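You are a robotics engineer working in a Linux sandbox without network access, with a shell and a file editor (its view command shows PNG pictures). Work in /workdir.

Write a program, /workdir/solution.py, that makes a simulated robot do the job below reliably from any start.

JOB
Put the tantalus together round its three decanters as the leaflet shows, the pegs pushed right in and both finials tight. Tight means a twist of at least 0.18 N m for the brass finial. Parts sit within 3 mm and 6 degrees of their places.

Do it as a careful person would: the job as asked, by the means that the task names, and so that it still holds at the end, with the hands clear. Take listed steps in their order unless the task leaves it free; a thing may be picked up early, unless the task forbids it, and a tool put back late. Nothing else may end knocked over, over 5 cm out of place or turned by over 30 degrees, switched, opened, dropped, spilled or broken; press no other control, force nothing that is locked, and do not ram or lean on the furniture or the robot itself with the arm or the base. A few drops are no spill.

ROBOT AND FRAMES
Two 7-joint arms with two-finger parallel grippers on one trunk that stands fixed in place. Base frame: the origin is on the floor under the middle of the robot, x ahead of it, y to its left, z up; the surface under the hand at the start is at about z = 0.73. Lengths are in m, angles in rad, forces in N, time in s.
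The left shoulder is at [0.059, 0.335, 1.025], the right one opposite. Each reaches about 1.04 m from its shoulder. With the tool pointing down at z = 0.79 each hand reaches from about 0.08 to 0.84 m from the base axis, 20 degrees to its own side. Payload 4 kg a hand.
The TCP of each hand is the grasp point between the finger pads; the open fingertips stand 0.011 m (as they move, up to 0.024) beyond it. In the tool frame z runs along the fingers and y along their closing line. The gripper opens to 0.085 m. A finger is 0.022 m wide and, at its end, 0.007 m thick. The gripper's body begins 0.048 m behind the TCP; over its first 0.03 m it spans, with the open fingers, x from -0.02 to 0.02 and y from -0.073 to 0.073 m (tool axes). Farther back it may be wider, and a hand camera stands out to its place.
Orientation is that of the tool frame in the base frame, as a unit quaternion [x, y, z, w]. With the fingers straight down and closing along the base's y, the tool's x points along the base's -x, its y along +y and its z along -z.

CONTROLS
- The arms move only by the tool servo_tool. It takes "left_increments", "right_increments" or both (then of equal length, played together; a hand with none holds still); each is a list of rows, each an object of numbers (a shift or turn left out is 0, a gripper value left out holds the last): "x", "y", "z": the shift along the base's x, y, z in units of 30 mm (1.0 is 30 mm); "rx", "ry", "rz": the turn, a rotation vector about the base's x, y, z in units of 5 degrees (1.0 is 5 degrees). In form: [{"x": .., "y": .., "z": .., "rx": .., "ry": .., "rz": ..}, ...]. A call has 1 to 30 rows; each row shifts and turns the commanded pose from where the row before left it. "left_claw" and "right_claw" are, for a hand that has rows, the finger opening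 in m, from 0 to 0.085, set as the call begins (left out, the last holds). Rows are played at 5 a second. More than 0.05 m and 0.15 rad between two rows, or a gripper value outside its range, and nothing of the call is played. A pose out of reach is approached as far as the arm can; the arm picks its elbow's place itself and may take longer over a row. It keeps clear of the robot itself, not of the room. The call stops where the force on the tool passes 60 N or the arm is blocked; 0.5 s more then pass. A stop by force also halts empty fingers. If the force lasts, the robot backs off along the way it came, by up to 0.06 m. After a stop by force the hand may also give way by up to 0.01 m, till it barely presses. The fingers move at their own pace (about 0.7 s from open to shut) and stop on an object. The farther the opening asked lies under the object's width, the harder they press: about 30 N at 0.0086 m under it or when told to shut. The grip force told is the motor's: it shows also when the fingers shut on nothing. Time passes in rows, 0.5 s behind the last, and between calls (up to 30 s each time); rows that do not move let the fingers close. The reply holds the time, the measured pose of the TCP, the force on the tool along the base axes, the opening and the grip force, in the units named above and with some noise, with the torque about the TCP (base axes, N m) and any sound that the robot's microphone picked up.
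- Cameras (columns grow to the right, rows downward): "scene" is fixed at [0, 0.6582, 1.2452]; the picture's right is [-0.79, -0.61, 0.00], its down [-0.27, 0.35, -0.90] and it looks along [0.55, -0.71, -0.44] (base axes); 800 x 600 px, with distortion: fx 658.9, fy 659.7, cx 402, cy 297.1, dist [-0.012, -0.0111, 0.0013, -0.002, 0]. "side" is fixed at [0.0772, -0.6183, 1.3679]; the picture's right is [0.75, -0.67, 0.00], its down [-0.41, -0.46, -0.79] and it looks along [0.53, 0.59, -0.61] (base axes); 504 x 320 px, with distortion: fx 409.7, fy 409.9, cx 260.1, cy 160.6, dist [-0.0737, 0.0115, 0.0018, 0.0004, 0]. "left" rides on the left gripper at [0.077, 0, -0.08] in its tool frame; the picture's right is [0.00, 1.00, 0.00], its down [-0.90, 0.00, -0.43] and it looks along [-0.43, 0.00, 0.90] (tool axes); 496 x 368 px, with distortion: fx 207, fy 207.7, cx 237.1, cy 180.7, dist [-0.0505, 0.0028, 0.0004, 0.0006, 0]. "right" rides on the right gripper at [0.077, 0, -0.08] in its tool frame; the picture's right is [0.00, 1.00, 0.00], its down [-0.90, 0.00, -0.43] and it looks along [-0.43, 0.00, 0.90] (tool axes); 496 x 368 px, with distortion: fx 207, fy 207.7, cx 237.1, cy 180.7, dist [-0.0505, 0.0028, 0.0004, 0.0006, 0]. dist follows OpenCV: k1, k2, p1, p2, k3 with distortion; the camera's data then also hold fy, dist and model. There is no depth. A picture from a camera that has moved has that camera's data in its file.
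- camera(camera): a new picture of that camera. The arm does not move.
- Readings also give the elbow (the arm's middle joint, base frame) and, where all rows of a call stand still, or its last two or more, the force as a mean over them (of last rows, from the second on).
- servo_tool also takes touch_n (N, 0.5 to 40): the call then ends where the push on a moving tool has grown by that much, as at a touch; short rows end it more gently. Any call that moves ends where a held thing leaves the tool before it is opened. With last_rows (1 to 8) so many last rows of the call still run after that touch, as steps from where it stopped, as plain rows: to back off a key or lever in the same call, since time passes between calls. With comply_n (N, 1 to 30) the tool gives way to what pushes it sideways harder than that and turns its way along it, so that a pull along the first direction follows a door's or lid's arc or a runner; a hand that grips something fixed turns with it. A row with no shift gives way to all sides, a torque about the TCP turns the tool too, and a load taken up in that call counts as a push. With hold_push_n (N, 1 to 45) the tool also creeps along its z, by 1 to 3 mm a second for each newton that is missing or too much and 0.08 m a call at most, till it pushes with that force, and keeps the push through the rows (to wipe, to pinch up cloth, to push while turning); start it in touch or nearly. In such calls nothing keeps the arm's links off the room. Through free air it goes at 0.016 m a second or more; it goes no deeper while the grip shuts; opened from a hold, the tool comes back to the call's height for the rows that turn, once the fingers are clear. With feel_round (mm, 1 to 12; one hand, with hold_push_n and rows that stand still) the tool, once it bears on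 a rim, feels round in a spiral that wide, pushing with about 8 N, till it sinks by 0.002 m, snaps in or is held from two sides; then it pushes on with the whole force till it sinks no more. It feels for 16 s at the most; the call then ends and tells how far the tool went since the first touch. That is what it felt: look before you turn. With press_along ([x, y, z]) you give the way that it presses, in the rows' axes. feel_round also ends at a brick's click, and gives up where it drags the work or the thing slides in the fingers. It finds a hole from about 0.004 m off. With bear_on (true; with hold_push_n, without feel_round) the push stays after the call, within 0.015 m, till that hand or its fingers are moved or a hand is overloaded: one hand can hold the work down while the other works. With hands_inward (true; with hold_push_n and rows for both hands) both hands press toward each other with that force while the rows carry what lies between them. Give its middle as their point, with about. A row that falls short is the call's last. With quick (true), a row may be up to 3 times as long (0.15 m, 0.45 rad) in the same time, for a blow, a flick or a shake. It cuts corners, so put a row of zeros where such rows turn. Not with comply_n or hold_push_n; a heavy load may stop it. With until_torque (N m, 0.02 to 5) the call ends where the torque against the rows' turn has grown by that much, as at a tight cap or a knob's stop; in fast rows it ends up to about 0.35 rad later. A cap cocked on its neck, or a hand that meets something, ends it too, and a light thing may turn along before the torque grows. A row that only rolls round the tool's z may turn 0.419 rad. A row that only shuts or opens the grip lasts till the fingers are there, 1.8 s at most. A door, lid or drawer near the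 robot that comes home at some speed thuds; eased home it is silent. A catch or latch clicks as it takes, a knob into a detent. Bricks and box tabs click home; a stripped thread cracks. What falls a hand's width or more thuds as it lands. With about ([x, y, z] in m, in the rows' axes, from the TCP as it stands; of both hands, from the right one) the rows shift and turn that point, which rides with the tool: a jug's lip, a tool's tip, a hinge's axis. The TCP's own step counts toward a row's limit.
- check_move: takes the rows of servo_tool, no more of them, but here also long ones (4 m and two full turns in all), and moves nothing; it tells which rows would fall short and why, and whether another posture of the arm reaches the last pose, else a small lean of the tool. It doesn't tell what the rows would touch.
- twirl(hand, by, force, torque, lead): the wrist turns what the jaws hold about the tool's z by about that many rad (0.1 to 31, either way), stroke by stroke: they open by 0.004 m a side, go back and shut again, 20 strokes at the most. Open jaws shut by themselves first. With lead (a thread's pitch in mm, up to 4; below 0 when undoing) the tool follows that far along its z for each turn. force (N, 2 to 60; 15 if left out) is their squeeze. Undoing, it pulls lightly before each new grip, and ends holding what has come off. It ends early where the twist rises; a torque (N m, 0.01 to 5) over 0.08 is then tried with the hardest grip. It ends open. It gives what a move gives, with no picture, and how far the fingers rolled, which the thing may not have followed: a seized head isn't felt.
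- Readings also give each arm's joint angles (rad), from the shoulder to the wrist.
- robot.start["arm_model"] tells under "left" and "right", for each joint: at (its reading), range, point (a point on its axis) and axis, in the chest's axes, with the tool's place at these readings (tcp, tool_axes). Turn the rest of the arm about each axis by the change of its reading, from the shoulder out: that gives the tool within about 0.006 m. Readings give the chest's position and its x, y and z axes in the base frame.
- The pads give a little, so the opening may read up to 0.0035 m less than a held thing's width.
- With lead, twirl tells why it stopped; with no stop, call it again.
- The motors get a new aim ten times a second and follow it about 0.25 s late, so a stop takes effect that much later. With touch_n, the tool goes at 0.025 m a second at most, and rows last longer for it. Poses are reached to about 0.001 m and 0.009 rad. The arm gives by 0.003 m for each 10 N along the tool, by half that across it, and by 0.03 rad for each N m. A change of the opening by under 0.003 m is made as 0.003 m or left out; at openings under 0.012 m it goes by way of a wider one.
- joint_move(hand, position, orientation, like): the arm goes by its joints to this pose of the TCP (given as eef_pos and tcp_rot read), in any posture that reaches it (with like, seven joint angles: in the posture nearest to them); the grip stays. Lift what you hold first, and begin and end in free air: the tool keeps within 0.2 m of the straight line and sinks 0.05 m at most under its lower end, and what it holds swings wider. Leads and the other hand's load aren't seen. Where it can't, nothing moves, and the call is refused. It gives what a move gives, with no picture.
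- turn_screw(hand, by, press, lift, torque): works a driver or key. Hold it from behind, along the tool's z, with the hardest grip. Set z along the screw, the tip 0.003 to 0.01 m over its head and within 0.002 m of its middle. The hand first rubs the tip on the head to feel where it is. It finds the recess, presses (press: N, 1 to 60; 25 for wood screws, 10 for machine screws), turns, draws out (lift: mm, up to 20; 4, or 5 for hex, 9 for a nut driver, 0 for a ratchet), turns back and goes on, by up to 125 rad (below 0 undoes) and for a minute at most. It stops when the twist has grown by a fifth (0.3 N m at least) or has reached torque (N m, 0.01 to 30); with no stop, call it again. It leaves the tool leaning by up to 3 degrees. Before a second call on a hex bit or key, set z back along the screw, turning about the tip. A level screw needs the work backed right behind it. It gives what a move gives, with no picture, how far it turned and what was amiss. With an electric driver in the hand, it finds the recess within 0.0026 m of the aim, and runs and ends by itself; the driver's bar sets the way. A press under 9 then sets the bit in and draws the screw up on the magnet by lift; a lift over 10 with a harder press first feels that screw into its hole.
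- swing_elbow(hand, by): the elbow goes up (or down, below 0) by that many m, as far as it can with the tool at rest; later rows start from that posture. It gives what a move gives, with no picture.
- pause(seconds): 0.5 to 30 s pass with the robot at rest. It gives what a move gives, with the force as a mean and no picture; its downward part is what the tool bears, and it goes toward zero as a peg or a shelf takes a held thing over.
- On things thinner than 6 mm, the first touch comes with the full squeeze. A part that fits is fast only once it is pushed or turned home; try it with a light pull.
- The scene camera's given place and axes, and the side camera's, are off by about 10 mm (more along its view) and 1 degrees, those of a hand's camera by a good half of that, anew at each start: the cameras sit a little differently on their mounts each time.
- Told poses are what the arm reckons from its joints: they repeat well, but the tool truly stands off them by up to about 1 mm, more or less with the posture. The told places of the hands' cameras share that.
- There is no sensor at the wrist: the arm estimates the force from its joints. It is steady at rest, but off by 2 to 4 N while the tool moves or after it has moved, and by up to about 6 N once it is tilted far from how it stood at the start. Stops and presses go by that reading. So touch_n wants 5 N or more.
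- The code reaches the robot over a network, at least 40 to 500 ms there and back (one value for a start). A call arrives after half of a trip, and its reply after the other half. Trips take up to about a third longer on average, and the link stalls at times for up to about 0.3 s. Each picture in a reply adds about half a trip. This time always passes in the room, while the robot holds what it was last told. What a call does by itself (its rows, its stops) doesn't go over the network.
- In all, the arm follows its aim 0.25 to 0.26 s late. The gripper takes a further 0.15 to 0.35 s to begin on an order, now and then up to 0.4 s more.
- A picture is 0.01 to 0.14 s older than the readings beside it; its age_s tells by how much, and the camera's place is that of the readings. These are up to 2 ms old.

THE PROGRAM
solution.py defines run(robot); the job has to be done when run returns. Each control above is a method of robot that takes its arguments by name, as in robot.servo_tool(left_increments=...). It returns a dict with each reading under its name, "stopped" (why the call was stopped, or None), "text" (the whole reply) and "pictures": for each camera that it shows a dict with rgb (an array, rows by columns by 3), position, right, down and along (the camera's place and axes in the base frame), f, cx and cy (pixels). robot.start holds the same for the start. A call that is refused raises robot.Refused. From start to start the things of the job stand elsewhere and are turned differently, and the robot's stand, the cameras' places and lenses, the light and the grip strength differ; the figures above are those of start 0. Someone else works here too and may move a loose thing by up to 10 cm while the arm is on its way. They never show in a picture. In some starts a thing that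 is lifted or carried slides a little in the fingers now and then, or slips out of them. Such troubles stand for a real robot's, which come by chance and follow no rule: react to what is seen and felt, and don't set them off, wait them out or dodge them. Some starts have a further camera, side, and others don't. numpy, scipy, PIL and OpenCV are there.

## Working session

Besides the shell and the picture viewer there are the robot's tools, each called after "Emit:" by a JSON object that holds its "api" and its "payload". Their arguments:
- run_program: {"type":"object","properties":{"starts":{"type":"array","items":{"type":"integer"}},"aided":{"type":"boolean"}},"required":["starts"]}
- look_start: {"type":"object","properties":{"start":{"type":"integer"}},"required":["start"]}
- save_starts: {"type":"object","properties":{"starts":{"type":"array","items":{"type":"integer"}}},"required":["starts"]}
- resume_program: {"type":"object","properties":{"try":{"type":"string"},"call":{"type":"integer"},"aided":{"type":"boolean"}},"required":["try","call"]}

Start 0 reads:
time: 0.0
left_eef_pos: [0.4254, 0.1739, 1.0739]
left_tcp_rot: [0.0, 1.0, 0.0, 0.0]
left_force: [0.0, 0.0, 0.0]
left_moment: [0.0, 0.0, 0.0]
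left_width: 0.0852
left_finger_force: 0.1
left_joint angles: [-0.11, 0.274, -0.677, 1.513, 0.173, 1.415, 2.567]
left_elbow: [0.1681, 0.3489, 1.431]
right_eef_pos: [0.4403, -0.1316, 1.0681]
right_tcp_rot: [0.0, 1.0, 0.0, 0.0]
right_force: [0.0, 0.0, 0.0]
right_moment: [0.0, 0.0, 0.0]
right_width: 0.0852
right_finger_force: 0.1
right_joint angles: [-0.009, 0.367, -0.714, 1.429, 0.239, 1.433, 2.438]
right_elbow: [0.2071, -0.3381, 1.4189]
chest position: [0.0001, 0.0, 1.0249]
chest axes: [[1.0, 0.0, 0.0], [0.0, 1.0, 0.0], [0.0, 0.0, 1.0]]
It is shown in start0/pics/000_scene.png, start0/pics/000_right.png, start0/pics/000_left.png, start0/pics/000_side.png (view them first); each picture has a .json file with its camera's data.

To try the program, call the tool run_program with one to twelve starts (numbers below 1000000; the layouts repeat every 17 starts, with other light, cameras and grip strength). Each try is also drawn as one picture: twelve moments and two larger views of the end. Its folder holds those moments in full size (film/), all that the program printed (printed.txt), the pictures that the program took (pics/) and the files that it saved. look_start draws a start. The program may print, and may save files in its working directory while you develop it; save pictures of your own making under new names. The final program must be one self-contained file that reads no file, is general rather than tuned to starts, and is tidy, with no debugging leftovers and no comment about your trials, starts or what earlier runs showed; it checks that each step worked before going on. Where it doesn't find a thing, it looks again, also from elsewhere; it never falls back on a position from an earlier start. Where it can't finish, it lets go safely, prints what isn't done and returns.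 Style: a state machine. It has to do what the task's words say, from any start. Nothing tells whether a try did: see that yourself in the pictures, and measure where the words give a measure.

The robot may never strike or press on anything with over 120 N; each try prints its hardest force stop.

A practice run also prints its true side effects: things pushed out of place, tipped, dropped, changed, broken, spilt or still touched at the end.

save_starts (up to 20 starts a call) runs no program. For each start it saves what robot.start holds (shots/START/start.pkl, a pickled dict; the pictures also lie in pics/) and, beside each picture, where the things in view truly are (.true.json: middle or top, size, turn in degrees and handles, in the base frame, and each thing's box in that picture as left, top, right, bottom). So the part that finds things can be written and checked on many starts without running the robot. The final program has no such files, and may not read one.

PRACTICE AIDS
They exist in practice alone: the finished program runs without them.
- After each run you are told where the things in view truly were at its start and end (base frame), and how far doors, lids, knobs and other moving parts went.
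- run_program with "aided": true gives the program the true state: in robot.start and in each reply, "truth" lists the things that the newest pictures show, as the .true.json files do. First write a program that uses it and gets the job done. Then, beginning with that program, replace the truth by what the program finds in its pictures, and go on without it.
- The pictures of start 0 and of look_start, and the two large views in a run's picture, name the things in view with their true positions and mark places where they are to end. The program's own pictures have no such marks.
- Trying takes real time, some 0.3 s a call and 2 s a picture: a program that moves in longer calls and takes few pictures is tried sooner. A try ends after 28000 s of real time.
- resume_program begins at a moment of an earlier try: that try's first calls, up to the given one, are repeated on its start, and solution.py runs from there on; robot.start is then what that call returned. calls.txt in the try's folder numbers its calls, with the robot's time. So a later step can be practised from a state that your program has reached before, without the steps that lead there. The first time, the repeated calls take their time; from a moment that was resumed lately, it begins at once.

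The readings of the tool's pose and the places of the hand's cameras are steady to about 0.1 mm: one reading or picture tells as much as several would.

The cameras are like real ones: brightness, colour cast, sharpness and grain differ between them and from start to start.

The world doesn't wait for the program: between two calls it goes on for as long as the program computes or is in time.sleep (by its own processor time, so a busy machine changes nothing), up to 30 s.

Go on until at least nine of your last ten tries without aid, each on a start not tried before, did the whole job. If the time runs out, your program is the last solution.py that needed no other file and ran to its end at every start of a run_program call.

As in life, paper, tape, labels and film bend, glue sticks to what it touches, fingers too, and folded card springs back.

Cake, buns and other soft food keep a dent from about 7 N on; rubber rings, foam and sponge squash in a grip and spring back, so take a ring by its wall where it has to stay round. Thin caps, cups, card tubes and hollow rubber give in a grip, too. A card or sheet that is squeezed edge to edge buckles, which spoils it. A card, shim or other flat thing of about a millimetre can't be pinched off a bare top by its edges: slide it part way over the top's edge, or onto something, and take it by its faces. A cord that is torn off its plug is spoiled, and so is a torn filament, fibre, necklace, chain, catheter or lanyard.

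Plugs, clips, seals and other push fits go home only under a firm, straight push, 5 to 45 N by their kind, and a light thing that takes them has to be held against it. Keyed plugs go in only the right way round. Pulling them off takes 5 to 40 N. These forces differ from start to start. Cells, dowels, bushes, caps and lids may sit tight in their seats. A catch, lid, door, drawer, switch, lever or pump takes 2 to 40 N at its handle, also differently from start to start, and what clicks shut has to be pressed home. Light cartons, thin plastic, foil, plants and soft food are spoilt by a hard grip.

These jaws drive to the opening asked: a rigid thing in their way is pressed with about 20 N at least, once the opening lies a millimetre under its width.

```bash
cd /workdir; ls -laR . | head -100; nproc; free -g; python3 -V; pip list 2>/dev/null | head -60
```

```text
.:
total 16
drwxr-xr-x  4 agent agent 4096 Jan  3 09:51 .
drwxr-xr-x 22 root  root  4096 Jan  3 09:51 ..
drwxr-xr-x  2 agent agent 4096 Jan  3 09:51 pics
drwxr-xr-x  3 agent agent 4096 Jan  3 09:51 start0

./pics:
total 8
drwxr-xr-x 2 agent agent 4096 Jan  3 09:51 .
drwxr-xr-x 4 agent agent 4096 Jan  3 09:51 ..

./start0:
total 12
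drwxr-xr-x 3 agent agent 4096 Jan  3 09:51 .
drwxr-xr-x 4 agent agent 4096 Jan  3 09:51 ..
drwxr-xr-x 2 agent agent 4096 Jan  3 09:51 pics

./start0/pics:
total 1424
drwxr-xr-x 2 agent agent   4096 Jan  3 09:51 .
drwxr-xr-x 3 agent agent   4096 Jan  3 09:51 ..
-rw-r--r-- 1 agent agent    274 Jan  1  1970 000_left.json
-rw-r--r-- 1 agent agent 272269 Jan  1  1970 000_left.png
-rw-r--r-- 1 agent agent    272 Jan  1  1970 000_right.json
-rw-r--r-- 1 agent agent 258703 Jan  1  1970 000_right.png
-rw-r--r-- 1 agent agent    273 Jan  1  1970 000_scene.json
-rw-r--r-- 1 agent agent 632216 Jan  1  1970 000_scene.png
-rw-r--r-- 1 agent agent    277 Jan  1  1970 000_side.json
-rw-r--r-- 1 agent agent 262092 Jan  1  1970 000_side.png
2
               total        used        free      shared  buff/cache   available
Mem:               3           0           3           0           0           3
Swap:              0           0           0
Python 3.13.15
```

View /workdir/start0/pics/000_scene.png

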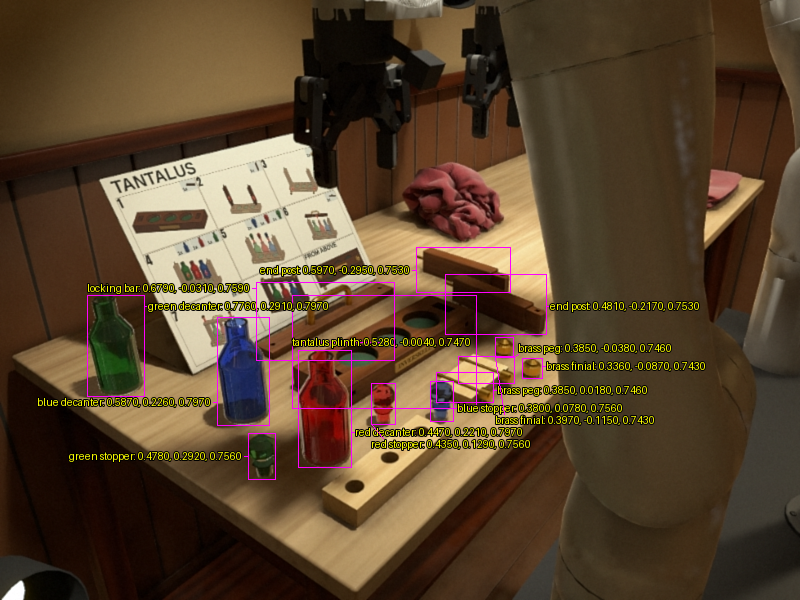

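View /workdir/start0/pics/000_right.png

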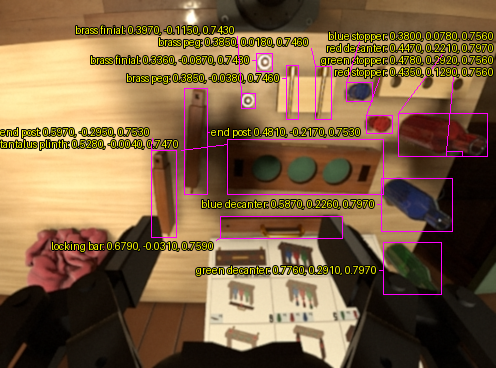

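View /workdir/start0/pics/000_left.png

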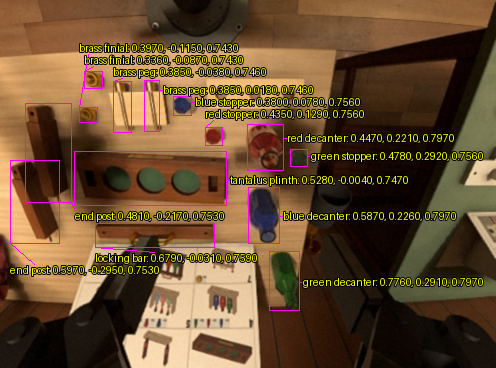

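View /workdir/start0/pics/000_side.png

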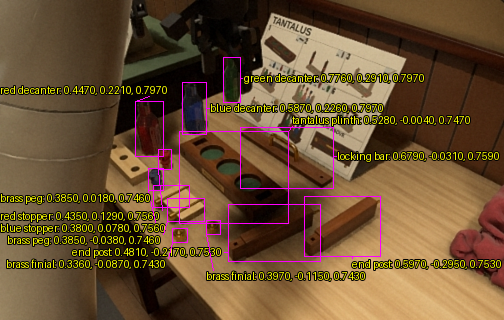

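Emit:
{"api": "save_starts", "payload": {"starts": [0,1,2,3,4,5,6,7,8,9,10,11,12,13,14,15,16]}}

```text
shots/0: start.pkl, pics/000_scene.true.json, pics/000_right.true.json, pics/000_left.true.json, pics/000_side.true.json
shots/1: start.pkl, pics/000_scene.true.json, pics/000_right.true.json, pics/000_left.true.json, pics/000_side.true.json
shots/2: start.pkl, pics/000_scene.true.json, pics/000_right.true.json, pics/000_left.true.json, pics/000_side.true.json
shots/3: start.pkl, pics/000_scene.true.json, pics/000_right.true.json, pics/000_left.true.json, pics/000_side.true.json
shots/4: start.pkl, pics/000_scene.true.json, pics/000_right.true.json, pics/000_left.true.json, pics/000_side.true.json
shots/5: start.pkl, pics/000_scene.true.json, pics/000_right.true.json, pics/000_left.true.json, pics/000_side.true.json
shots/6: start.pkl, pics/000_scene.true.json, pics/000_right.true.json, pics/000_left.true.json, pics/000_side.true.json
shots/7: start.pkl, pics/000_scene.true.json, pics/000_right.true.json, pics/000_left.true.json, pics/000_side.true.json
shots/8: start.pkl, pics/000_scene.true.json, pics/000_right.true.json, pics/000_left.true.json, pics/000_side.true.json
shots/9: start.pkl, pics/000_scene.true.json, pics/000_right.true.json, pics/000_left.true.json, pics/000_side.true.json
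shots/10: start.pkl, pics/000_scene.true.json, pics/000_right.true.json, pics/000_left.true.json, pics/000_side.true.json
shots/11: start.pkl, pics/000_scene.true.json, pics/000_right.true.json, pics/000_left.true.json, pics/000_side.true.json
shots/12: start.pkl, pics/000_scene.true.json, pics/000_right.true.json, pics/000_left.true.json, pics/000_side.true.json
shots/13: start.pkl, pics/000_scene.true.json, pics/000_right.true.json, pics/000_left.true.json, pics/000_side.true.json
shots/14: start.pkl, pics/000_scene.true.json, pics/000_right.true.json, pics/000_left.true.json, pics/000_side.true.json
shots/15: start.pkl, pics/000_scene.true.json, pics/000_right.true.json, pics/000_left.true.json, pics/000_side.true.json
shots/16: start.pkl, pics/000_scene.true.json, pics/000_right.true.json, pics/000_left.true.json, pics/000_side.true.json
```

```bash
cd /workdir; cat start0/pics/*.json; python3 -c "
import numpy, scipy, cv2, PIL; print(numpy.__version__, scipy.__version__, cv2.__version__, PIL.__version__)"; python3 -c "import matplotlib; print(matplotlib.__version__)"; python3 -c "import torch"; python3 -c "import sklearn"; which gcc g++ cc; df -h .
```

```text
{"position": [0.3466, 0.1741, 1.1542], "right": [0.0015, 1.0, 0.0005], "down": [0.9029, -0.0016, 0.4299], "along": [0.4299, -0.0002, -0.9029], "f": 207.0, "cx": 237.1, "cy": 180.7, "fy": 207.7, "dist": [-0.0505, 0.0028, 0.0004, 0.0006, 0], "model": "radial", "age_s": 0.018}{"position": [0.3628, -0.1318, 1.148], "right": [0.0006, 1.0, 0.0012], "down": [0.9028, -0.001, 0.4302], "along": [0.4302, 0.0009, -0.9028], "f": 207.0, "cx": 237.1, "cy": 180.7, "fy": 207.7, "dist": [-0.0505, 0.0028, 0.0004, 0.0006, 0], "model": "radial", "age_s": 0.023}{"position": [0.0, 0.6582, 1.2452], "right": [-0.7909, -0.612, 0.0],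 "down": [-0.2681, 0.3465, -0.8989], "along": [0.5502, -0.7109, -0.4381], "f": 658.9, "cx": 402.0, "cy": 297.1, "fy": 659.7, "dist": [-0.012, -0.0111, 0.0013, -0.002, 0], "model": "radial", "age_s": 0.027}{"position": [0.0772, -0.6183, 1.3679], "right": [0.7457, -0.6663, 0.0], "down": [-0.4069, -0.4554, -0.7918], "along": [0.5276, 0.5905, -0.6108], "f": 409.7, "cx": 260.1, "cy": 160.6, "fy": 409.9, "dist": [-0.0737, 0.0115, 0.0018, 0.0004, 0], "model": "radial", "age_s": 0.021}2.3.5 1.16.1 4.12.0 12.3.0
Filesystem      Size  Used Avail Use% Mounted on
/dev/vda        252G  1.4G   80G   2% /Traceback (most recent call last):
  File "<string>", line 1, in <module>
    import matplotlib; print(matplotlib.__version__)
    ^^^^^^^^^^^^^^^^^
ModuleNotFoundError: No module named 'matplotlib'
Traceback (most recent call last):
  File "<string>", line 1, in <module>
    import torch
ModuleNotFoundError: No module named 'torch'
Traceback (most recent call last):
  File "<string>", line 1, in <module>
    import sklearn
ModuleNotFoundError: No module named 'sklearn'
which: no gcc in (/usr/local/sbin:/usr/local/bin:/usr/sbin:/usr/bin:/sbin:/bin)
which: no g++ in (/usr/local/sbin:/usr/local/bin:/usr/sbin:/usr/bin:/sbin:/bin)
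which: no cc in (/usr/local/sbin:/usr/local/bin:/usr/sbin:/usr/bin:/sbin:/bin)
```

```bash
cd /workdir; ls shots/0 shots/0/pics; cat shots/0/pics/000_scene.true.json; echo; python3 -c "
import pickle
d=pickle.load(open('shots/0/start.pkl','rb'))
for k,v in d.items():
    if k=='pictures':
        for c,p in v.items(): print(c,{a:(b.shape if a=='rgb' else b) for a,b in p.items()})
    else: print(k,':',v)
"
```

```text
shots/0:
pics
start.pkl

shots/0/pics:
000_left.json
000_left.png
000_left.true.json
000_right.json
000_right.png
000_right.true.json
000_scene.json
000_scene.png
000_scene.true.json
000_side.json
000_side.png
000_side.true.json
{"time_s": 0.0, "things": [{"name": "tantalus plinth", "centre": [0.528, -0.004, 0.747], "size": [0.304, 0.095, 0.034], "yaw": -93.0, "tilt": 0, "foot_top_z": [0.73, 0.764], "box": [292, 295, 476, 408]}, {"name": "green decanter", "centre": [0.776, 0.291, 0.797], "size": [0.058, 0.058, 0.135], "yaw": 141.0, "tilt": 0, "foot_top_z": [0.73, 0.865], "box": [87, 295, 144, 396]}, {"name": "green stopper", "centre": [0.478, 0.292, 0.756], "size": [0.03, 0.03, 0.052], "yaw": -23.0, "tilt": 0, "foot_top_z": [0.73, 0.782], "box": [248, 433, 275, 479]}, {"name": "red decanter", "centre": [0.447, 0.221, 0.797], "size": [0.058, 0.058, 0.135], "yaw": 5.0, "tilt": 0, "foot_top_z": [0.73, 0.865], "box": [298, 350, 351, 467]}, {"name": "red stopper", "centre": [0.435, 0.129, 0.756], "size": [0.03, 0.03, 0.052], "yaw": 125.0, "tilt": 0, "foot_top_z": [0.73, 0.782], "box": [371, 383, 395, 424]}, {"name": "blue decanter", "centre": [0.587, 0.226, 0.797], "size": [0.058, 0.058, 0.135], "yaw": 90.0, "tilt": 0, "foot_top_z": [0.73, 0.865], "box": [217, 317, 269, 425]}, {"name": "blue stopper", "centre": [0.38, 0.078, 0.756], "size": [0.03, 0.03, 0.052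], "yaw": 15.0, "tilt": 0, "foot_top_z": [0.73, 0.782], "box": [430, 381, 453, 421]}, {"name": "locking bar", "centre": [0.679, -0.031, 0.759], "size": [0.292, 0.038, 0.058], "yaw": -90.0, "tilt": 0, "foot_top_z": [0.73, 0.788], "box": [256, 282, 394, 360]}, {"name": "end post", "centre": [0.481, -0.217, 0.753], "size": [0.026, 0.046, 0.211], "yaw": 81.0, "tilt": 90, "foot_top_z": [0.73, 0.776], "box": [445, 274, 546, 334]}, {"name": "brass peg", "centre": [0.385, 0.018, 0.746], "size": [0.015, 0.015, 0.088], "yaw": 90.0, "tilt": 90, "foot_top_z": [0.739, 0.754], "box": [436, 372, 493, 402]}, {"name": "end post", "centre": [0.597, -0.295, 0.753], "size": [0.026, 0.046, 0.211], "yaw": 86.0, "tilt": 90, "foot_top_z": [0.73, 0.776], "box": [416, 247, 510, 292]}, {"name": "brass peg", "centre": [0.385, -0.038, 0.746], "size": [0.015, 0.015, 0.088], "yaw": 90.0, "tilt": 90, "foot_top_z": [0.739, 0.754], "box": [458, 356, 514, 383]}, {"name": "brass finial", "centre": [0.336, -0.087, 0.743], "size": [0.026, 0.026, 0.026], "yaw": -168.0, "tilt": 0, "foot_top_z": [0.73, 0.756], "box": [522, 358, 542, 378]}, {"name": "brass finial", "centre": [0.397, -0.115, 0.743], "size": [0.026, 0.026, 0.026], "yaw": -85.0, "tilt": 0, "foot_top_z": [0.73, 0.756], "box": [495, 337, 513, 357]}]}
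stopped : None
text : time: 0.0
left_eef_pos: [0.4254, 0.1739, 1.0739]
left_tcp_rot: [0.0, 1.0, 0.0, 0.0]
left_force: [0.0, 0.0, 0.0]
left_moment: [0.0, 0.0, 0.0]
left_width: 0.0852
left_finger_force: 0.1
left_joint angles: [-0.11, 0.274, -0.677, 1.513, 0.173, 1.415, 2.567]
left_elbow: [0.1681, 0.3489, 1.431]
right_eef_pos: [0.4403, -0.1316, 1.0681]
right_tcp_rot: [0.0, 1.0, 0.0, 0.0]
right_force: [0.0, 0.0, 0.0]
right_moment: [0.0, 0.0, 0.0]
right_width: 0.0852
right_finger_force: 0.1
right_joint angles: [-0.009, 0.367, -0.714, 1.429, 0.239, 1.433, 2.438]
right_elbow: [0.2071, -0.3381, 1.4189]
chest position: [0.0001, 0.0, 1.0249]
chest axes: [[1.0, 0.0, 0.0], [0.0, 1.0, 0.0], [0.0, 0.0, 1.0]]
time : 0.0
left_eef_pos : [0.4254, 0.1739, 1.0739]
left_tcp_rot : [0.0, 1.0, 0.0, 0.0]
left_force : [0.0, 0.0, 0.0]
left_moment : [0.0, 0.0, 0.0]
left_width : 0.0852
left_finger_force : 0.1
left_joint angles : [-0.11, 0.274, -0.677, 1.513, 0.173, 1.415, 2.567]
left_elbow : [0.1681, 0.3489, 1.431]
right_eef_pos : [0.4403, -0.1316, 1.0681]
right_tcp_rot : [0.0, 1.0, 0.0, 0.0]
right_force : [0.0, 0.0, 0.0]
right_moment : [0.0, 0.0, 0.0]
right_width : 0.0852
right_finger_force : 0.1
right_joint angles : [-0.009, 0.367, -0.714, 1.429, 0.239, 1.433, 2.438]
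right_elbow : [0.2071, -0.3381, 1.4189]
chest position : [0.0001, 0.0, 1.0249]
chest axes : [[1.0, 0.0, 0.0], [0.0, 1.0, 0.0], [0.0, 0.0, 1.0]]
scene {'position': array([0.    , 0.6582, 1.2452]), 'right': array([-0.7909, -0.612 ,  0.    ]), 'down': array([-0.2681,  0.3465, -0.8989]), 'along': array([ 0.5502, -0.7109, -0.4381]), 'f': 658.9, 'cx': 402.0, 'cy': 297.1, 'fy': 659.7, 'dist': array([-0.012 , -0.0111,  0.0013, -0.002 ,  0.    ]), 'model': 'radial', 'age_s': 0.027, 'rgb': (600, 800, 3)}
right {'position': array([ 0.3628, -0.1318,  1.148 ]), 'right': array([6.0e-04, 1.0e+00, 1.2e-03]), 'down': array([ 0.9028, -0.001 ,  0.4302]), 'along': array([ 4.302e-01,  9.000e-04, -9.028e-01]), 'f': 207.0, 'cx': 237.1, 'cy': 180.7, 'fy': 207.7, 'dist': array([-0.0505,  0.0028,  0.0004,  0.0006,  0.    ]), 'model': 'radial', 'age_s': 0.023, 'rgb': (368, 496, 3)}
left {'position': array([0.3466, 0.1741, 1.1542]), 'right': array([1.5e-03, 1.0e+00, 5.0e-04]), 'down': array([ 0.9029, -0.0016,  0.4299]), 'along': array([ 4.299e-01, -2.000e-04, -9.029e-01]), 'f': 207.0, 'cx': 237.1, 'cy': 180.7, 'fy': 207.7, 'dist': array([-0.0505,  0.0028,  0.0004,  0.0006,  0.    ]), 'model': 'radial', 'age_s': 0.018, 'rgb': (368, 496, 3)}
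side {'position': array([ 0.0772, -0.6183,  1.3679]), 'right': array([ 0.7457, -0.6663,  0.    ]), 'down': array([-0.4069, -0.4554, -0.7918]), 'along': array([ 0.5276,  0.5905, -0.6108]), 'f': 409.7, 'cx': 260.1, 'cy': 160.6, 'fy': 409.9, 'dist': array([-0.0737,  0.0115,  0.0018,  0.0004,  0.    ]), 'model': 'radial', 'age_s': 0.021, 'rgb': (320, 504, 3)}
arm_model : {'left': {'at': [-0.1103, 0.27349, -0.67754, 1.51285, 0.17209, 1.41581, 2.56651], 'range': [[-3.05433, 3.05433], [-2.19911, 2.19911], [-3.05433, 3.05433], [0.03491, 2.53073], [-3.05433, 3.05433], [-2.04204, 2.04204], [-3.05433, 3.05433]], 'point': [[0.06, 0.33, -0.1284], [0.0594, 0.3353, 0.0], [0.1152, 0.3479, 0.2026], [0.1684, 0.3488, 0.4062], [0.3379, 0.2314, 0.3751], [0.4256, 0.1743, 0.3587], [0.4254, 0.1741, 0.1913]], 'axis': [[0.0, 0.0, -1.0], [-0.1101, 0.9939, 0.0], [0.2685, 0.0297, 0.9628], [0.5141, 0.8409, -0.1693], [0.8288, -0.5378, -0.1544], [0.5443, 0.8389, -0.0001], [-0.0002, -0.0001, -1.0]], 'slides': [False, False, False, False, False, False, False], 'tcp': [0.4254, 0.1741, 0.0492], 'tool_axes': [[-1.0, 0.0005, 0.0002], [0.0005, 1.0, -0.0001], [-0.0002, -0.0001, -1.0]]}, 'right': {'at': [-0.0096, 0.36687, -0.71419, 1.42908, 0.23894, 1.43344, 2.43788], 'range': [[-3.05433, 3.05433], [-2.19911, 2.19911], [-3.05433, 3.05433], [0.03491, 2.53073], [-3.05433, 3.05433], [-2.04204, 2.04204], [-3.05433, 3.05433]], 'point': [[0.06, -0.33, -0.1284], [0.0599, -0.3354, 0.0], [0.1353, -0.3425, 0.1964], [0.2069, -0.3383, 0.3943], [0.3605, -0.1998, 0.3673], [0.4404, -0.1318, 0.3529], [0.4403, -0.1315, 0.1854]], 'axis': [[0.0, 0.0, 1.0], [0.0096, 1.0, 0.0], [-0.3586, 0.0034, -0.9335], [-0.6042, 0.7614, 0.2349], [-0.7551, -0.6412, 0.1364], [-0.6472, 0.7623, 0.0004], [-0.0002, -0.0007, 1.0]], 'slides': [False, False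, False, False, False, False, False], 'tcp': [0.4403, -0.1314, 0.0434], 'tool_axes': [[-1.0, -0.0003, -0.0002], [-0.0003, 1.0, 0.0007], [0.0002, 0.0007, -1.0]]}}
```

View /workdir/shots/0/pics/000_scene.png

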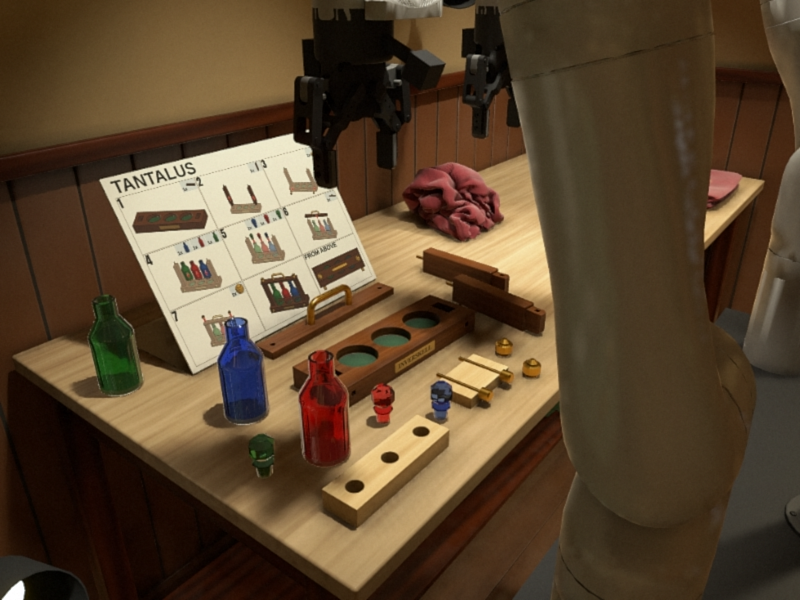

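```bash
cd /workdir; mkdir -p dev view; cat > dev/mont.py <<'EOF'
import sys, cv2, numpy as np
def mont(ims, cols, out, scale=1.0, labels=None):
    ims=[cv2.resize(i,None,fx=scale,fy=scale,interpolation=cv2.INTER_AREA if scale<1 else cv2.INTER_CUBIC) if scale!=1 else i.copy() for i in ims]
    h=max(i.shape[0] for i in ims); w=max(i.shape[1] for i in ims)
    rows=(len(ims)+cols-1)//cols
    M=np.zeros((rows*h,cols*w,3),np.uint8)
    for k,i in enumerate(ims):
        if i.ndim==2: i=cv2.cvtColor(i,cv2.COLOR_GRAY2BGR)
        if labels: cv2.putText(i,str(labels[k]),(4,16),cv2.FONT_HERSHEY_SIMPLEX,0.5,(0,255,255),1)
        M[(k//cols)*h:(k//cols)*h+i.shape[0],(k%cols)*w:(k%cols)*w+i.shape[1]]=i
    cv2.imwrite(out,M)
if __name__=='__main__':
    out,cols,scale=sys.argv[1],int(sys.argv[2]),float(sys.argv[3])
    fs=sys.argv[4:]
    mont([cv2.imread(f) for f in fs],cols,out,scale,[f[-28:] for f in fs])
EOF
python3 dev/mont.py view/a.png 3 0.75 shots/{1,2,3,4,5,6}/pics/000_scene.png
python3 - <<'EOF'
import json,pickle
for s in range(17):
    T={}
    d=pickle.load(open(f'shots/{s}/start.pkl','rb'))
    print('start',s, list(d['pictures'].keys()), d['left_eef_pos'], d['right_eef_pos'], d['chest position'], d['pictures']['scene']['position'], d['pictures']['left']['f'], d['pictures']['left']['rgb'].shape)
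    seen=set()
    for c in d['pictures']:
        for t in json.load(open(f'shots/{s}/pics/000_{c}.true.json'))['things']:
            k=(t['name'],tuple(t['centre']))
            if k in seen: continue
            seen.add(k)
            if s<4: print('   ',t['name'],t['centre'],t['size'],t['yaw'],t['tilt'],t['foot_top_z'])
EOF
```

```text
start 0 ['scene', 'right', 'left', 'side'] [0.4254, 0.1739, 1.0739] [0.4403, -0.1316, 1.0681] [0.0001, 0.0, 1.0249] [0.     0.6582 1.2452] 207.0 (368, 496, 3)
    tantalus plinth [0.528, -0.004, 0.747] [0.304, 0.095, 0.034] -93.0 0 [0.73, 0.764]
    green decanter [0.776, 0.291, 0.797] [0.058, 0.058, 0.135] 141.0 0 [0.73, 0.865]
    green stopper [0.478, 0.292, 0.756] [0.03, 0.03, 0.052] -23.0 0 [0.73, 0.782]
    red decanter [0.447, 0.221, 0.797] [0.058, 0.058, 0.135] 5.0 0 [0.73, 0.865]
    red stopper [0.435, 0.129, 0.756] [0.03, 0.03, 0.052] 125.0 0 [0.73, 0.782]
    blue decanter [0.587, 0.226, 0.797] [0.058, 0.058, 0.135] 90.0 0 [0.73, 0.865]
    blue stopper [0.38, 0.078, 0.756] [0.03, 0.03, 0.052] 15.0 0 [0.73, 0.782]
    locking bar [0.679, -0.031, 0.759] [0.292, 0.038, 0.058] -90.0 0 [0.73, 0.788]
    end post [0.481, -0.217, 0.753] [0.026, 0.046, 0.211] 81.0 90 [0.73, 0.776]
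    brass peg [0.385, 0.018, 0.746] [0.015, 0.015, 0.088] 90.0 90 [0.739, 0.754]
    end post [0.597, -0.295, 0.753] [0.026, 0.046, 0.211] 86.0 90 [0.73, 0.776]
    brass peg [0.385, -0.038, 0.746] [0.015, 0.015, 0.088] 90.0 90 [0.739, 0.754]
    brass finial [0.336, -0.087, 0.743] [0.026, 0.026, 0.026] -168.0 0 [0.73, 0.756]
    brass finial [0.397, -0.115, 0.743] [0.026, 0.026, 0.026] -85.0 0 [0.73, 0.756]
start 1 ['scene', 'right', 'left', 'side'] [0.4143, 0.1997, 1.0848] [0.4982, -0.217, 1.0113] [-0.0001, -0.0, 1.0249] [0.4752 0.7876 1.2481] 207.0 (368, 496, 3)
    tantalus plinth [0.691, -0.058, 0.747] [0.304, 0.095, 0.034] -99.0 0 [0.73, 0.764]
    green decanter [0.796, 0.203, 0.797] [0.058, 0.058, 0.135] 63.0 0 [0.73, 0.865]
    green stopper [0.463, -0.196, 0.756] [0.03, 0.03, 0.052] -20.0 0 [0.73, 0.782]
    red decanter [0.578, 0.232, 0.797] [0.058, 0.058, 0.135] 134.0 0 [0.73, 0.865]
    red stopper [0.566, 0.009, 0.756] [0.03, 0.03, 0.052] -45.0 0 [0.73, 0.782]
    blue decanter [0.697, 0.248, 0.797] [0.058, 0.058, 0.135] 11.0 0 [0.73, 0.865]
    blue stopper [0.484, 0.259, 0.756] [0.03, 0.03, 0.052] -13.0 0 [0.73, 0.782]
    locking bar [0.81, -0.019, 0.759] [0.292, 0.038, 0.058] 90.0 0 [0.73, 0.788]
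    end post [0.678, -0.249, 0.753] [0.026, 0.046, 0.211] 90.0 90 [0.73, 0.776]
    brass peg [0.535, -0.032, 0.746] [0.015, 0.015, 0.088] 90.0 90 [0.739, 0.754]
    end post [0.617, -0.358, 0.753] [0.026, 0.046, 0.211] 113.0 90 [0.73, 0.776]
    brass peg [0.535, -0.088, 0.746] [0.015, 0.015, 0.088] 90.0 90 [0.739, 0.754]
    brass finial [0.579, -0.148, 0.743] [0.026, 0.026, 0.026] -124.0 0 [0.73, 0.756]
    brass finial [0.483, -0.31, 0.743] [0.026, 0.026, 0.026] -9.0 0 [0.73, 0.756]
start 2 ['scene', 'right', 'left', 'side'] [0.535, 0.0941, 1.0105] [0.4584, -0.2921, 1.0194] [0.0001, 0.0001, 1.0249] [-0.0089 -0.8564  1.0465] 207.0 (368, 496, 3)
    tantalus plinth [0.565, -0.16, 0.747] [0.304, 0.095, 0.034] -89.0 0 [0.73, 0.764]
    green decanter [0.818, 0.119, 0.797] [0.058, 0.058, 0.135] -86.0 0 [0.73, 0.865]
    green stopper [0.451, -0.256, 0.756] [0.03, 0.03, 0.052] 5.0 0 [0.73, 0.782]
    red decanter [0.507, 0.079, 0.797] [0.058, 0.058, 0.135] 80.0 0 [0.73, 0.865]
    red stopper [0.395, -0.078, 0.756] [0.03, 0.03, 0.052] 0.0 0 [0.73, 0.782]
    blue decanter [0.659, 0.125, 0.797] [0.058, 0.058, 0.135] -114.0 0 [0.73, 0.865]
    blue stopper [0.595, 0.051, 0.756] [0.03, 0.03, 0.052] -176.0 0 [0.73, 0.782]
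    locking bar [0.698, -0.117, 0.759] [0.292, 0.038, 0.058] 77.0 0 [0.73, 0.788]
    end post [0.512, -0.355, 0.753] [0.026, 0.046, 0.211] 89.0 90 [0.73, 0.776]
    brass peg [0.435, -0.132, 0.746] [0.015, 0.015, 0.088] 90.0 90 [0.739, 0.754]
    end post [0.527, -0.461, 0.753] [0.026, 0.046, 0.211] 110.0 90 [0.73, 0.776]
    brass peg [0.435, -0.188, 0.746] [0.015, 0.015, 0.088] 90.0 90 [0.739, 0.754]
    brass finial [0.398, -0.266, 0.743] [0.026, 0.026, 0.026] -107.0 0 [0.73, 0.756]
    brass finial [0.359, -0.398, 0.743] [0.026, 0.026, 0.026] 140.0 0 [0.73, 0.756]
start 3 ['scene', 'right', 'left', 'side'] [0.4395, 0.1363, 1.0443] [0.4319, -0.1586, 1.054] [-0.0001, -0.0, 1.0248] [ 0.2076 -0.8389  1.1775] 207.0 (368, 496, 3)
    tantalus plinth [0.525, -0.08, 0.747] [0.304, 0.095, 0.034] -92.0 0 [0.73, 0.764]
    green decanter [0.731, 0.13, 0.797] [0.058, 0.058, 0.135] 108.0 0 [0.73, 0.865]
    green stopper [0.308, 0.171, 0.756] [0.03, 0.03, 0.052] -114.0 0 [0.73, 0.782]
    red decanter [0.459, 0.15, 0.797] [0.058, 0.058, 0.135] 112.0 0 [0.73, 0.865]
    red stopper [0.573, 0.235, 0.756] [0.03, 0.03, 0.052] 173.0 0 [0.73, 0.782]
    blue decanter [0.63, 0.147, 0.797] [0.058, 0.058, 0.135] 25.0 0 [0.73, 0.865]
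    blue stopper [0.51, 0.266, 0.756] [0.03, 0.03, 0.052] -32.0 0 [0.73, 0.782]
    locking bar [0.677, -0.08, 0.759] [0.292, 0.038, 0.058] -83.0 0 [0.73, 0.788]
    end post [0.576, -0.278, 0.753] [0.026, 0.046, 0.211] 95.0 90 [0.73, 0.776]
    brass peg [0.385, -0.032, 0.746] [0.015, 0.015, 0.088] 90.0 90 [0.739, 0.754]
    end post [0.499, -0.38, 0.753] [0.026, 0.046, 0.211] 94.0 90 [0.73, 0.776]
    brass peg [0.385, -0.088, 0.746] [0.015, 0.015, 0.088] 90.0 90 [0.739, 0.754]
    brass finial [0.356, -0.249, 0.743] [0.026, 0.026, 0.026] 165.0 0 [0.73, 0.756]
    brass finial [0.426, -0.285, 0.743] [0.026, 0.026, 0.026] 67.0 0 [0.73, 0.756]
start 4 ['scene', 'right', 'left', 'side'] [0.4728, 0.2677, 1.0148] [0.5054, -0.1986, 0.9819] [-0.0001, 0.0001, 1.025] [ 0.2627 -0.8464  1.1073] 207.0 (368, 496, 3)
start 5 ['scene', 'right', 'left', 'side'] [0.4237, 0.1789, 1.0741] [0.4335, -0.1526, 1.0813] [0.0001, 0.0, 1.0247] [ 0.2094 -0.8491  1.0606] 207.0 (368, 496, 3)
start 6 ['scene', 'right', 'left', 'side'] [0.4856, 0.2433, 1.0407] [0.5062, -0.1981, 0.9882] [0.0001, -0.0002, 1.0248] [ 0.1861 -0.816   1.0945] 207.0 (368, 496, 3)
start 7 ['scene', 'right', 'left', 'side'] [0.5347, 0.3201, 0.9812] [0.5006, -0.2136, 0.9816] [0.0001, 0.0001, 1.0248] [ 0.162  -0.8043  1.2563] 207.0 (368, 496, 3)
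start 8 ['scene', 'right', 'left', 'side'] [0.4371, 0.1437, 1.0479] [0.515, -0.1738, 1.014] [0.0, 0.0002, 1.025] [ 0.2631 -1.1925  1.3874] 207.0 (368, 496, 3)
start 9 ['scene', 'right', 'left', 'side'] [0.4965, 0.3831, 1.0173] [0.4526, -0.0792, 1.0643] [-0.0001, 0.0002, 1.025] [ 0.1958 -0.8148  1.0629] 207.0 (368, 496, 3)
start 10 ['scene', 'right', 'left', 'side'] [0.5501, 0.3012, 0.9895] [0.4403, -0.1318, 1.0566] [0.0001, 0.0, 1.0249] [ 0.1137 -0.807   1.1347] 207.0 (368, 496, 3)
start 11 ['scene', 'right', 'left', 'side'] [0.5263, 0.2596, 1.0034] [0.5063, -0.1971, 0.999] [0.0, 0.0001, 1.0247] [ 0.4472 -0.9316  1.0896] 207.0 (368, 496, 3)
start 12 ['scene', 'right', 'left', 'side'] [0.4505, 0.0924, 1.0428] [0.4748, -0.265, 1.0824] [0.0, 0.0001, 1.0248] [ 0.1662 -0.9213  1.2302] 207.0 (368, 496, 3)
start 13 ['scene', 'right', 'left', 'side'] [0.4823, 0.2505, 1.0153] [0.4365, -0.1449, 1.0802] [-0.0001, -0.0, 1.025] [0.4266 0.8525 1.1768] 207.0 (368, 496, 3)
start 14 ['scene', 'right', 'left', 'side'] [0.5219, 0.3486, 1.0244] [0.5357, -0.0888, 0.9915] [-0.0001, 0.0002, 1.0249] [0.2151 0.856  1.2707] 207.0 (368, 496, 3)
start 15 ['scene', 'right', 'left', 'side'] [0.4455, 0.1147, 1.0794] [0.5113, -0.3624, 1.0354] [-0.0001, 0.0, 1.0248] [-0.0741 -1.2887  1.1424] 207.0 (368, 496, 3)
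start 16 ['scene', 'right', 'left', 'side'] [0.3219, 0.5609, 1.0544] [0.4887, -0.2374, 1.0166] [0.0, 0.0001, 1.0247] [ 0.1473 -1.2193  1.1515] 207.0 (368, 496, 3)
```

View /workdir/view/a.png

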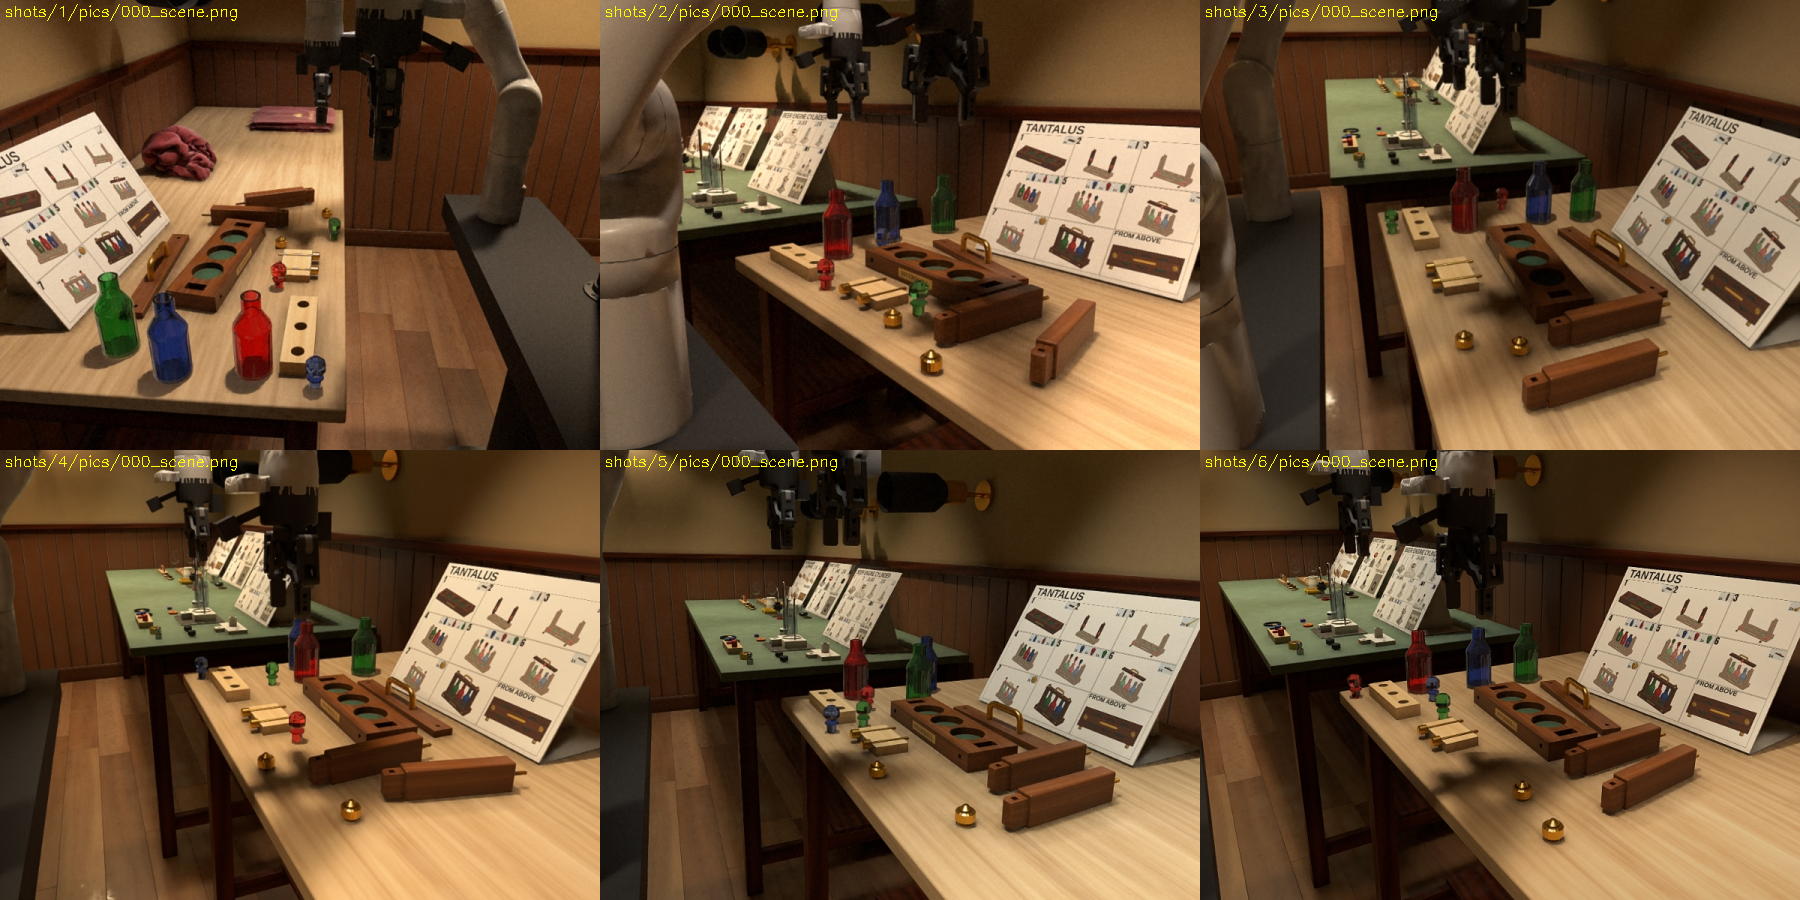

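```bash
cd /workdir; python3 dev/mont.py view/a.png 4 0.6 shots/{7,8,9,10,11,12,13,14,15,16}/pics/000_scene.png
python3 - <<'EOF'
import json,pickle
import numpy as np
for s in range(17):
    d=pickle.load(open(f'shots/{s}/start.pkl','rb'))
    seen={}
    for c in d['pictures']:
        for t in json.load(open(f'shots/{s}/pics/000_{c}.true.json'))['things']:
            seen[(t['name'],tuple(t['centre']))]=t
    o=f'{s:2d} '
    for k,t in sorted(seen.items()):
        n=''.join(w[:2] for w in t['name'].split())
        o+=f"{n}({t['centre'][0]:.2f},{t['centre'][1]:.2f}"+(f",{t['yaw']:.0f}" if n in('tapl','loba','enpo') else '')+(f" T{t['tilt']}" if t['tilt'] not in (0,90) else '')+") "
    print(o)
EOF
```

```text
 0 blde(0.59,0.23) blst(0.38,0.08) brfi(0.34,-0.09) brfi(0.40,-0.12) brpe(0.39,-0.04) brpe(0.39,0.02) enpo(0.48,-0.22,81) enpo(0.60,-0.29,86) grde(0.78,0.29) grst(0.48,0.29) loba(0.68,-0.03,-90) rede(0.45,0.22) rest(0.43,0.13) tapl(0.53,-0.00,-93) 
 1 blde(0.70,0.25) blst(0.48,0.26) brfi(0.48,-0.31) brfi(0.58,-0.15) brpe(0.54,-0.09) brpe(0.54,-0.03) enpo(0.62,-0.36,113) enpo(0.68,-0.25,90) grde(0.80,0.20) grst(0.46,-0.20) loba(0.81,-0.02,90) rede(0.58,0.23) rest(0.57,0.01) tapl(0.69,-0.06,-99) 
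 2 blde(0.66,0.12) blst(0.59,0.05) brfi(0.36,-0.40) brfi(0.40,-0.27) brpe(0.43,-0.19) brpe(0.43,-0.13) enpo(0.51,-0.35,89) enpo(0.53,-0.46,110) grde(0.82,0.12) grst(0.45,-0.26) loba(0.70,-0.12,77) rede(0.51,0.08) rest(0.40,-0.08) tapl(0.56,-0.16,-89) 
 3 blde(0.63,0.15) blst(0.51,0.27) brfi(0.36,-0.25) brfi(0.43,-0.28) brpe(0.39,-0.09) brpe(0.39,-0.03) enpo(0.50,-0.38,94) enpo(0.58,-0.28,95) grde(0.73,0.13) grst(0.31,0.17) loba(0.68,-0.08,-83) rede(0.46,0.15) rest(0.57,0.23) tapl(0.53,-0.08,-92) 
 4 blde(0.71,0.29) blst(0.47,0.29) brfi(0.48,-0.17) brfi(0.54,-0.34) brpe(0.54,-0.04) brpe(0.54,0.02) enpo(0.62,-0.24,93) enpo(0.70,-0.34,77) grde(0.84,0.19) grst(0.61,0.20) loba(0.80,-0.03,-91) rede(0.69,0.20) rest(0.56,-0.10) tapl(0.69,-0.03,-92) 
 5 blde(0.78,0.23) blst(0.48,0.03) brfi(0.48,-0.18) brfi(0.53,-0.35) brpe(0.54,-0.09) brpe(0.54,-0.03) enpo(0.68,-0.38,95) enpo(0.71,-0.28,96) grde(0.71,0.15) grst(0.54,0.04) loba(0.78,-0.09,-87) rede(0.60,0.24) rest(0.59,0.14) tapl(0.66,-0.07,-90) 
 6 blde(0.72,0.17) blst(0.59,0.13) brfi(0.52,-0.39) brfi(0.54,-0.29) brpe(0.54,-0.09) brpe(0.54,-0.03) enpo(0.71,-0.37,96) enpo(0.73,-0.28,90) grde(0.84,0.15) grst(0.57,0.03) loba(0.82,-0.05,-103) rede(0.60,0.21) rest(0.46,0.24) tapl(0.69,-0.07,-95) 
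 7 blde(0.62,0.18) blst(0.44,0.28) brfi(0.42,-0.15) brfi(0.43,-0.33) brpe(0.43,-0.09) brpe(0.43,-0.03) enpo(0.57,-0.37,65) enpo(0.59,-0.26,88) grde(0.75,0.21) grst(0.37,0.27) loba(0.70,-0.03,-101) rede(0.51,0.20) rest(0.36,0.18) tale(0.90,-0.06) tapl(0.56,-0.06,-94) 
 8 blde(0.66,0.20) blst(0.40,0.13) brfi(0.47,-0.18) brfi(0.49,-0.32) brpe(0.48,-0.09) brpe(0.48,-0.03) enpo(0.60,-0.39,99) enpo(0.67,-0.26,85) grde(0.85,0.17) grst(0.43,-0.01 T115) loba(0.74,-0.07,-87) rede(0.55,0.20) rest(0.53,0.07) tale(0.92,-0.20) tapl(0.63,-0.05,-98) 
 9 blde(0.56,0.21) blst(0.44,0.26) brfi(0.35,-0.12) brfi(0.41,-0.33) brpe(0.39,-0.04) brpe(0.39,0.02) enpo(0.53,-0.21,90) enpo(0.55,-0.31,76) grde(0.71,0.24) grst(0.42,0.09) loba(0.65,-0.00,-89) rede(0.59,0.30) rest(0.44,0.17) tapl(0.54,-0.01,-90) 
10 blde(0.65,0.28) blst(0.56,0.30) brfi(0.47,-0.25) brfi(0.48,-0.37) brpe(0.48,-0.04) brpe(0.48,0.02) enpo(0.66,-0.23,95) enpo(0.71,-0.33,70) grde(0.79,0.28) grst(0.48,-0.13) loba(0.76,0.06,-89) rede(0.56,0.21) rest(0.45,0.08) tapl(0.62,-0.02,-100) 
11 blde(0.68,0.15) blst(0.54,0.26) brfi(0.47,-0.24) brfi(0.51,-0.38) brpe(0.48,-0.09) brpe(0.48,-0.03) enpo(0.64,-0.28,87) enpo(0.65,-0.37,66) grde(0.80,0.15) grst(0.77,0.25) loba(0.76,-0.06,-93) rede(0.59,0.18) rest(0.47,-0.16) tale(0.92,-0.19) tapl(0.64,-0.07,-95) 
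12 blde(0.49,0.17) blst(0.27,0.05) brfi(0.30,-0.46) brfi(0.36,-0.21) brpe(0.34,-0.14) brpe(0.34,-0.08) enpo(0.49,-0.42,72) enpo(0.49,-0.33,100) grde(0.64,0.14) grst(0.30,-0.23) loba(0.59,-0.11,-90) rede(0.40,0.14) rest(0.39,0.00) tale(0.77,-0.17) tapl(0.49,-0.08,-86) 
13 blde(0.65,0.32) blst(0.52,0.14) brfi(0.43,-0.14) brfi(0.56,-0.19) brpe(0.48,0.01) brpe(0.48,0.07) enpo(0.62,-0.27,86) enpo(0.71,-0.15,78) grde(0.75,0.24) grst(0.53,-0.06) loba(0.77,0.04,-91) rede(0.55,0.28) rest(0.55,0.37) tapl(0.62,0.06,-88) 
14 blde(0.53,0.35) blst(0.55,0.27) brfi(0.39,-0.08) brfi(0.43,-0.24) brpe(0.39,0.01) brpe(0.39,0.07) enpo(0.53,-0.16,95) enpo(0.62,-0.24,100) grde(0.66,0.33) grst(0.42,0.11) loba(0.66,0.10,94) rede(0.47,0.25) rest(0.44,0.18) tale(0.85,-0.04) tapl(0.57,0.03,-90) 
15 blde(0.69,0.12) blst(0.57,0.15) brfi(0.41,-0.25) brfi(0.48,-0.28) brpe(0.43,-0.19) brpe(0.43,-0.13) enpo(0.58,-0.38,81) enpo(0.68,-0.48,114) grde(0.78,0.10) grst(0.61,0.09) loba(0.71,-0.18,-91) rede(0.49,0.06) rest(0.47,0.16) tapl(0.60,-0.14,-92) 
16 blde(0.67,0.17) blst(0.45,0.02) brfi(0.43,-0.34) brfi(0.44,-0.17) brpe(0.48,-0.09) brpe(0.48,-0.03) enpo(0.56,-0.25,92) enpo(0.73,-0.37,112) grde(0.85,0.22) grst(0.79,0.13) loba(0.77,-0.07,-78) rede(0.56,0.18) rest(0.76,0.21) tapl(0.61,-0.06,-91) 
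```

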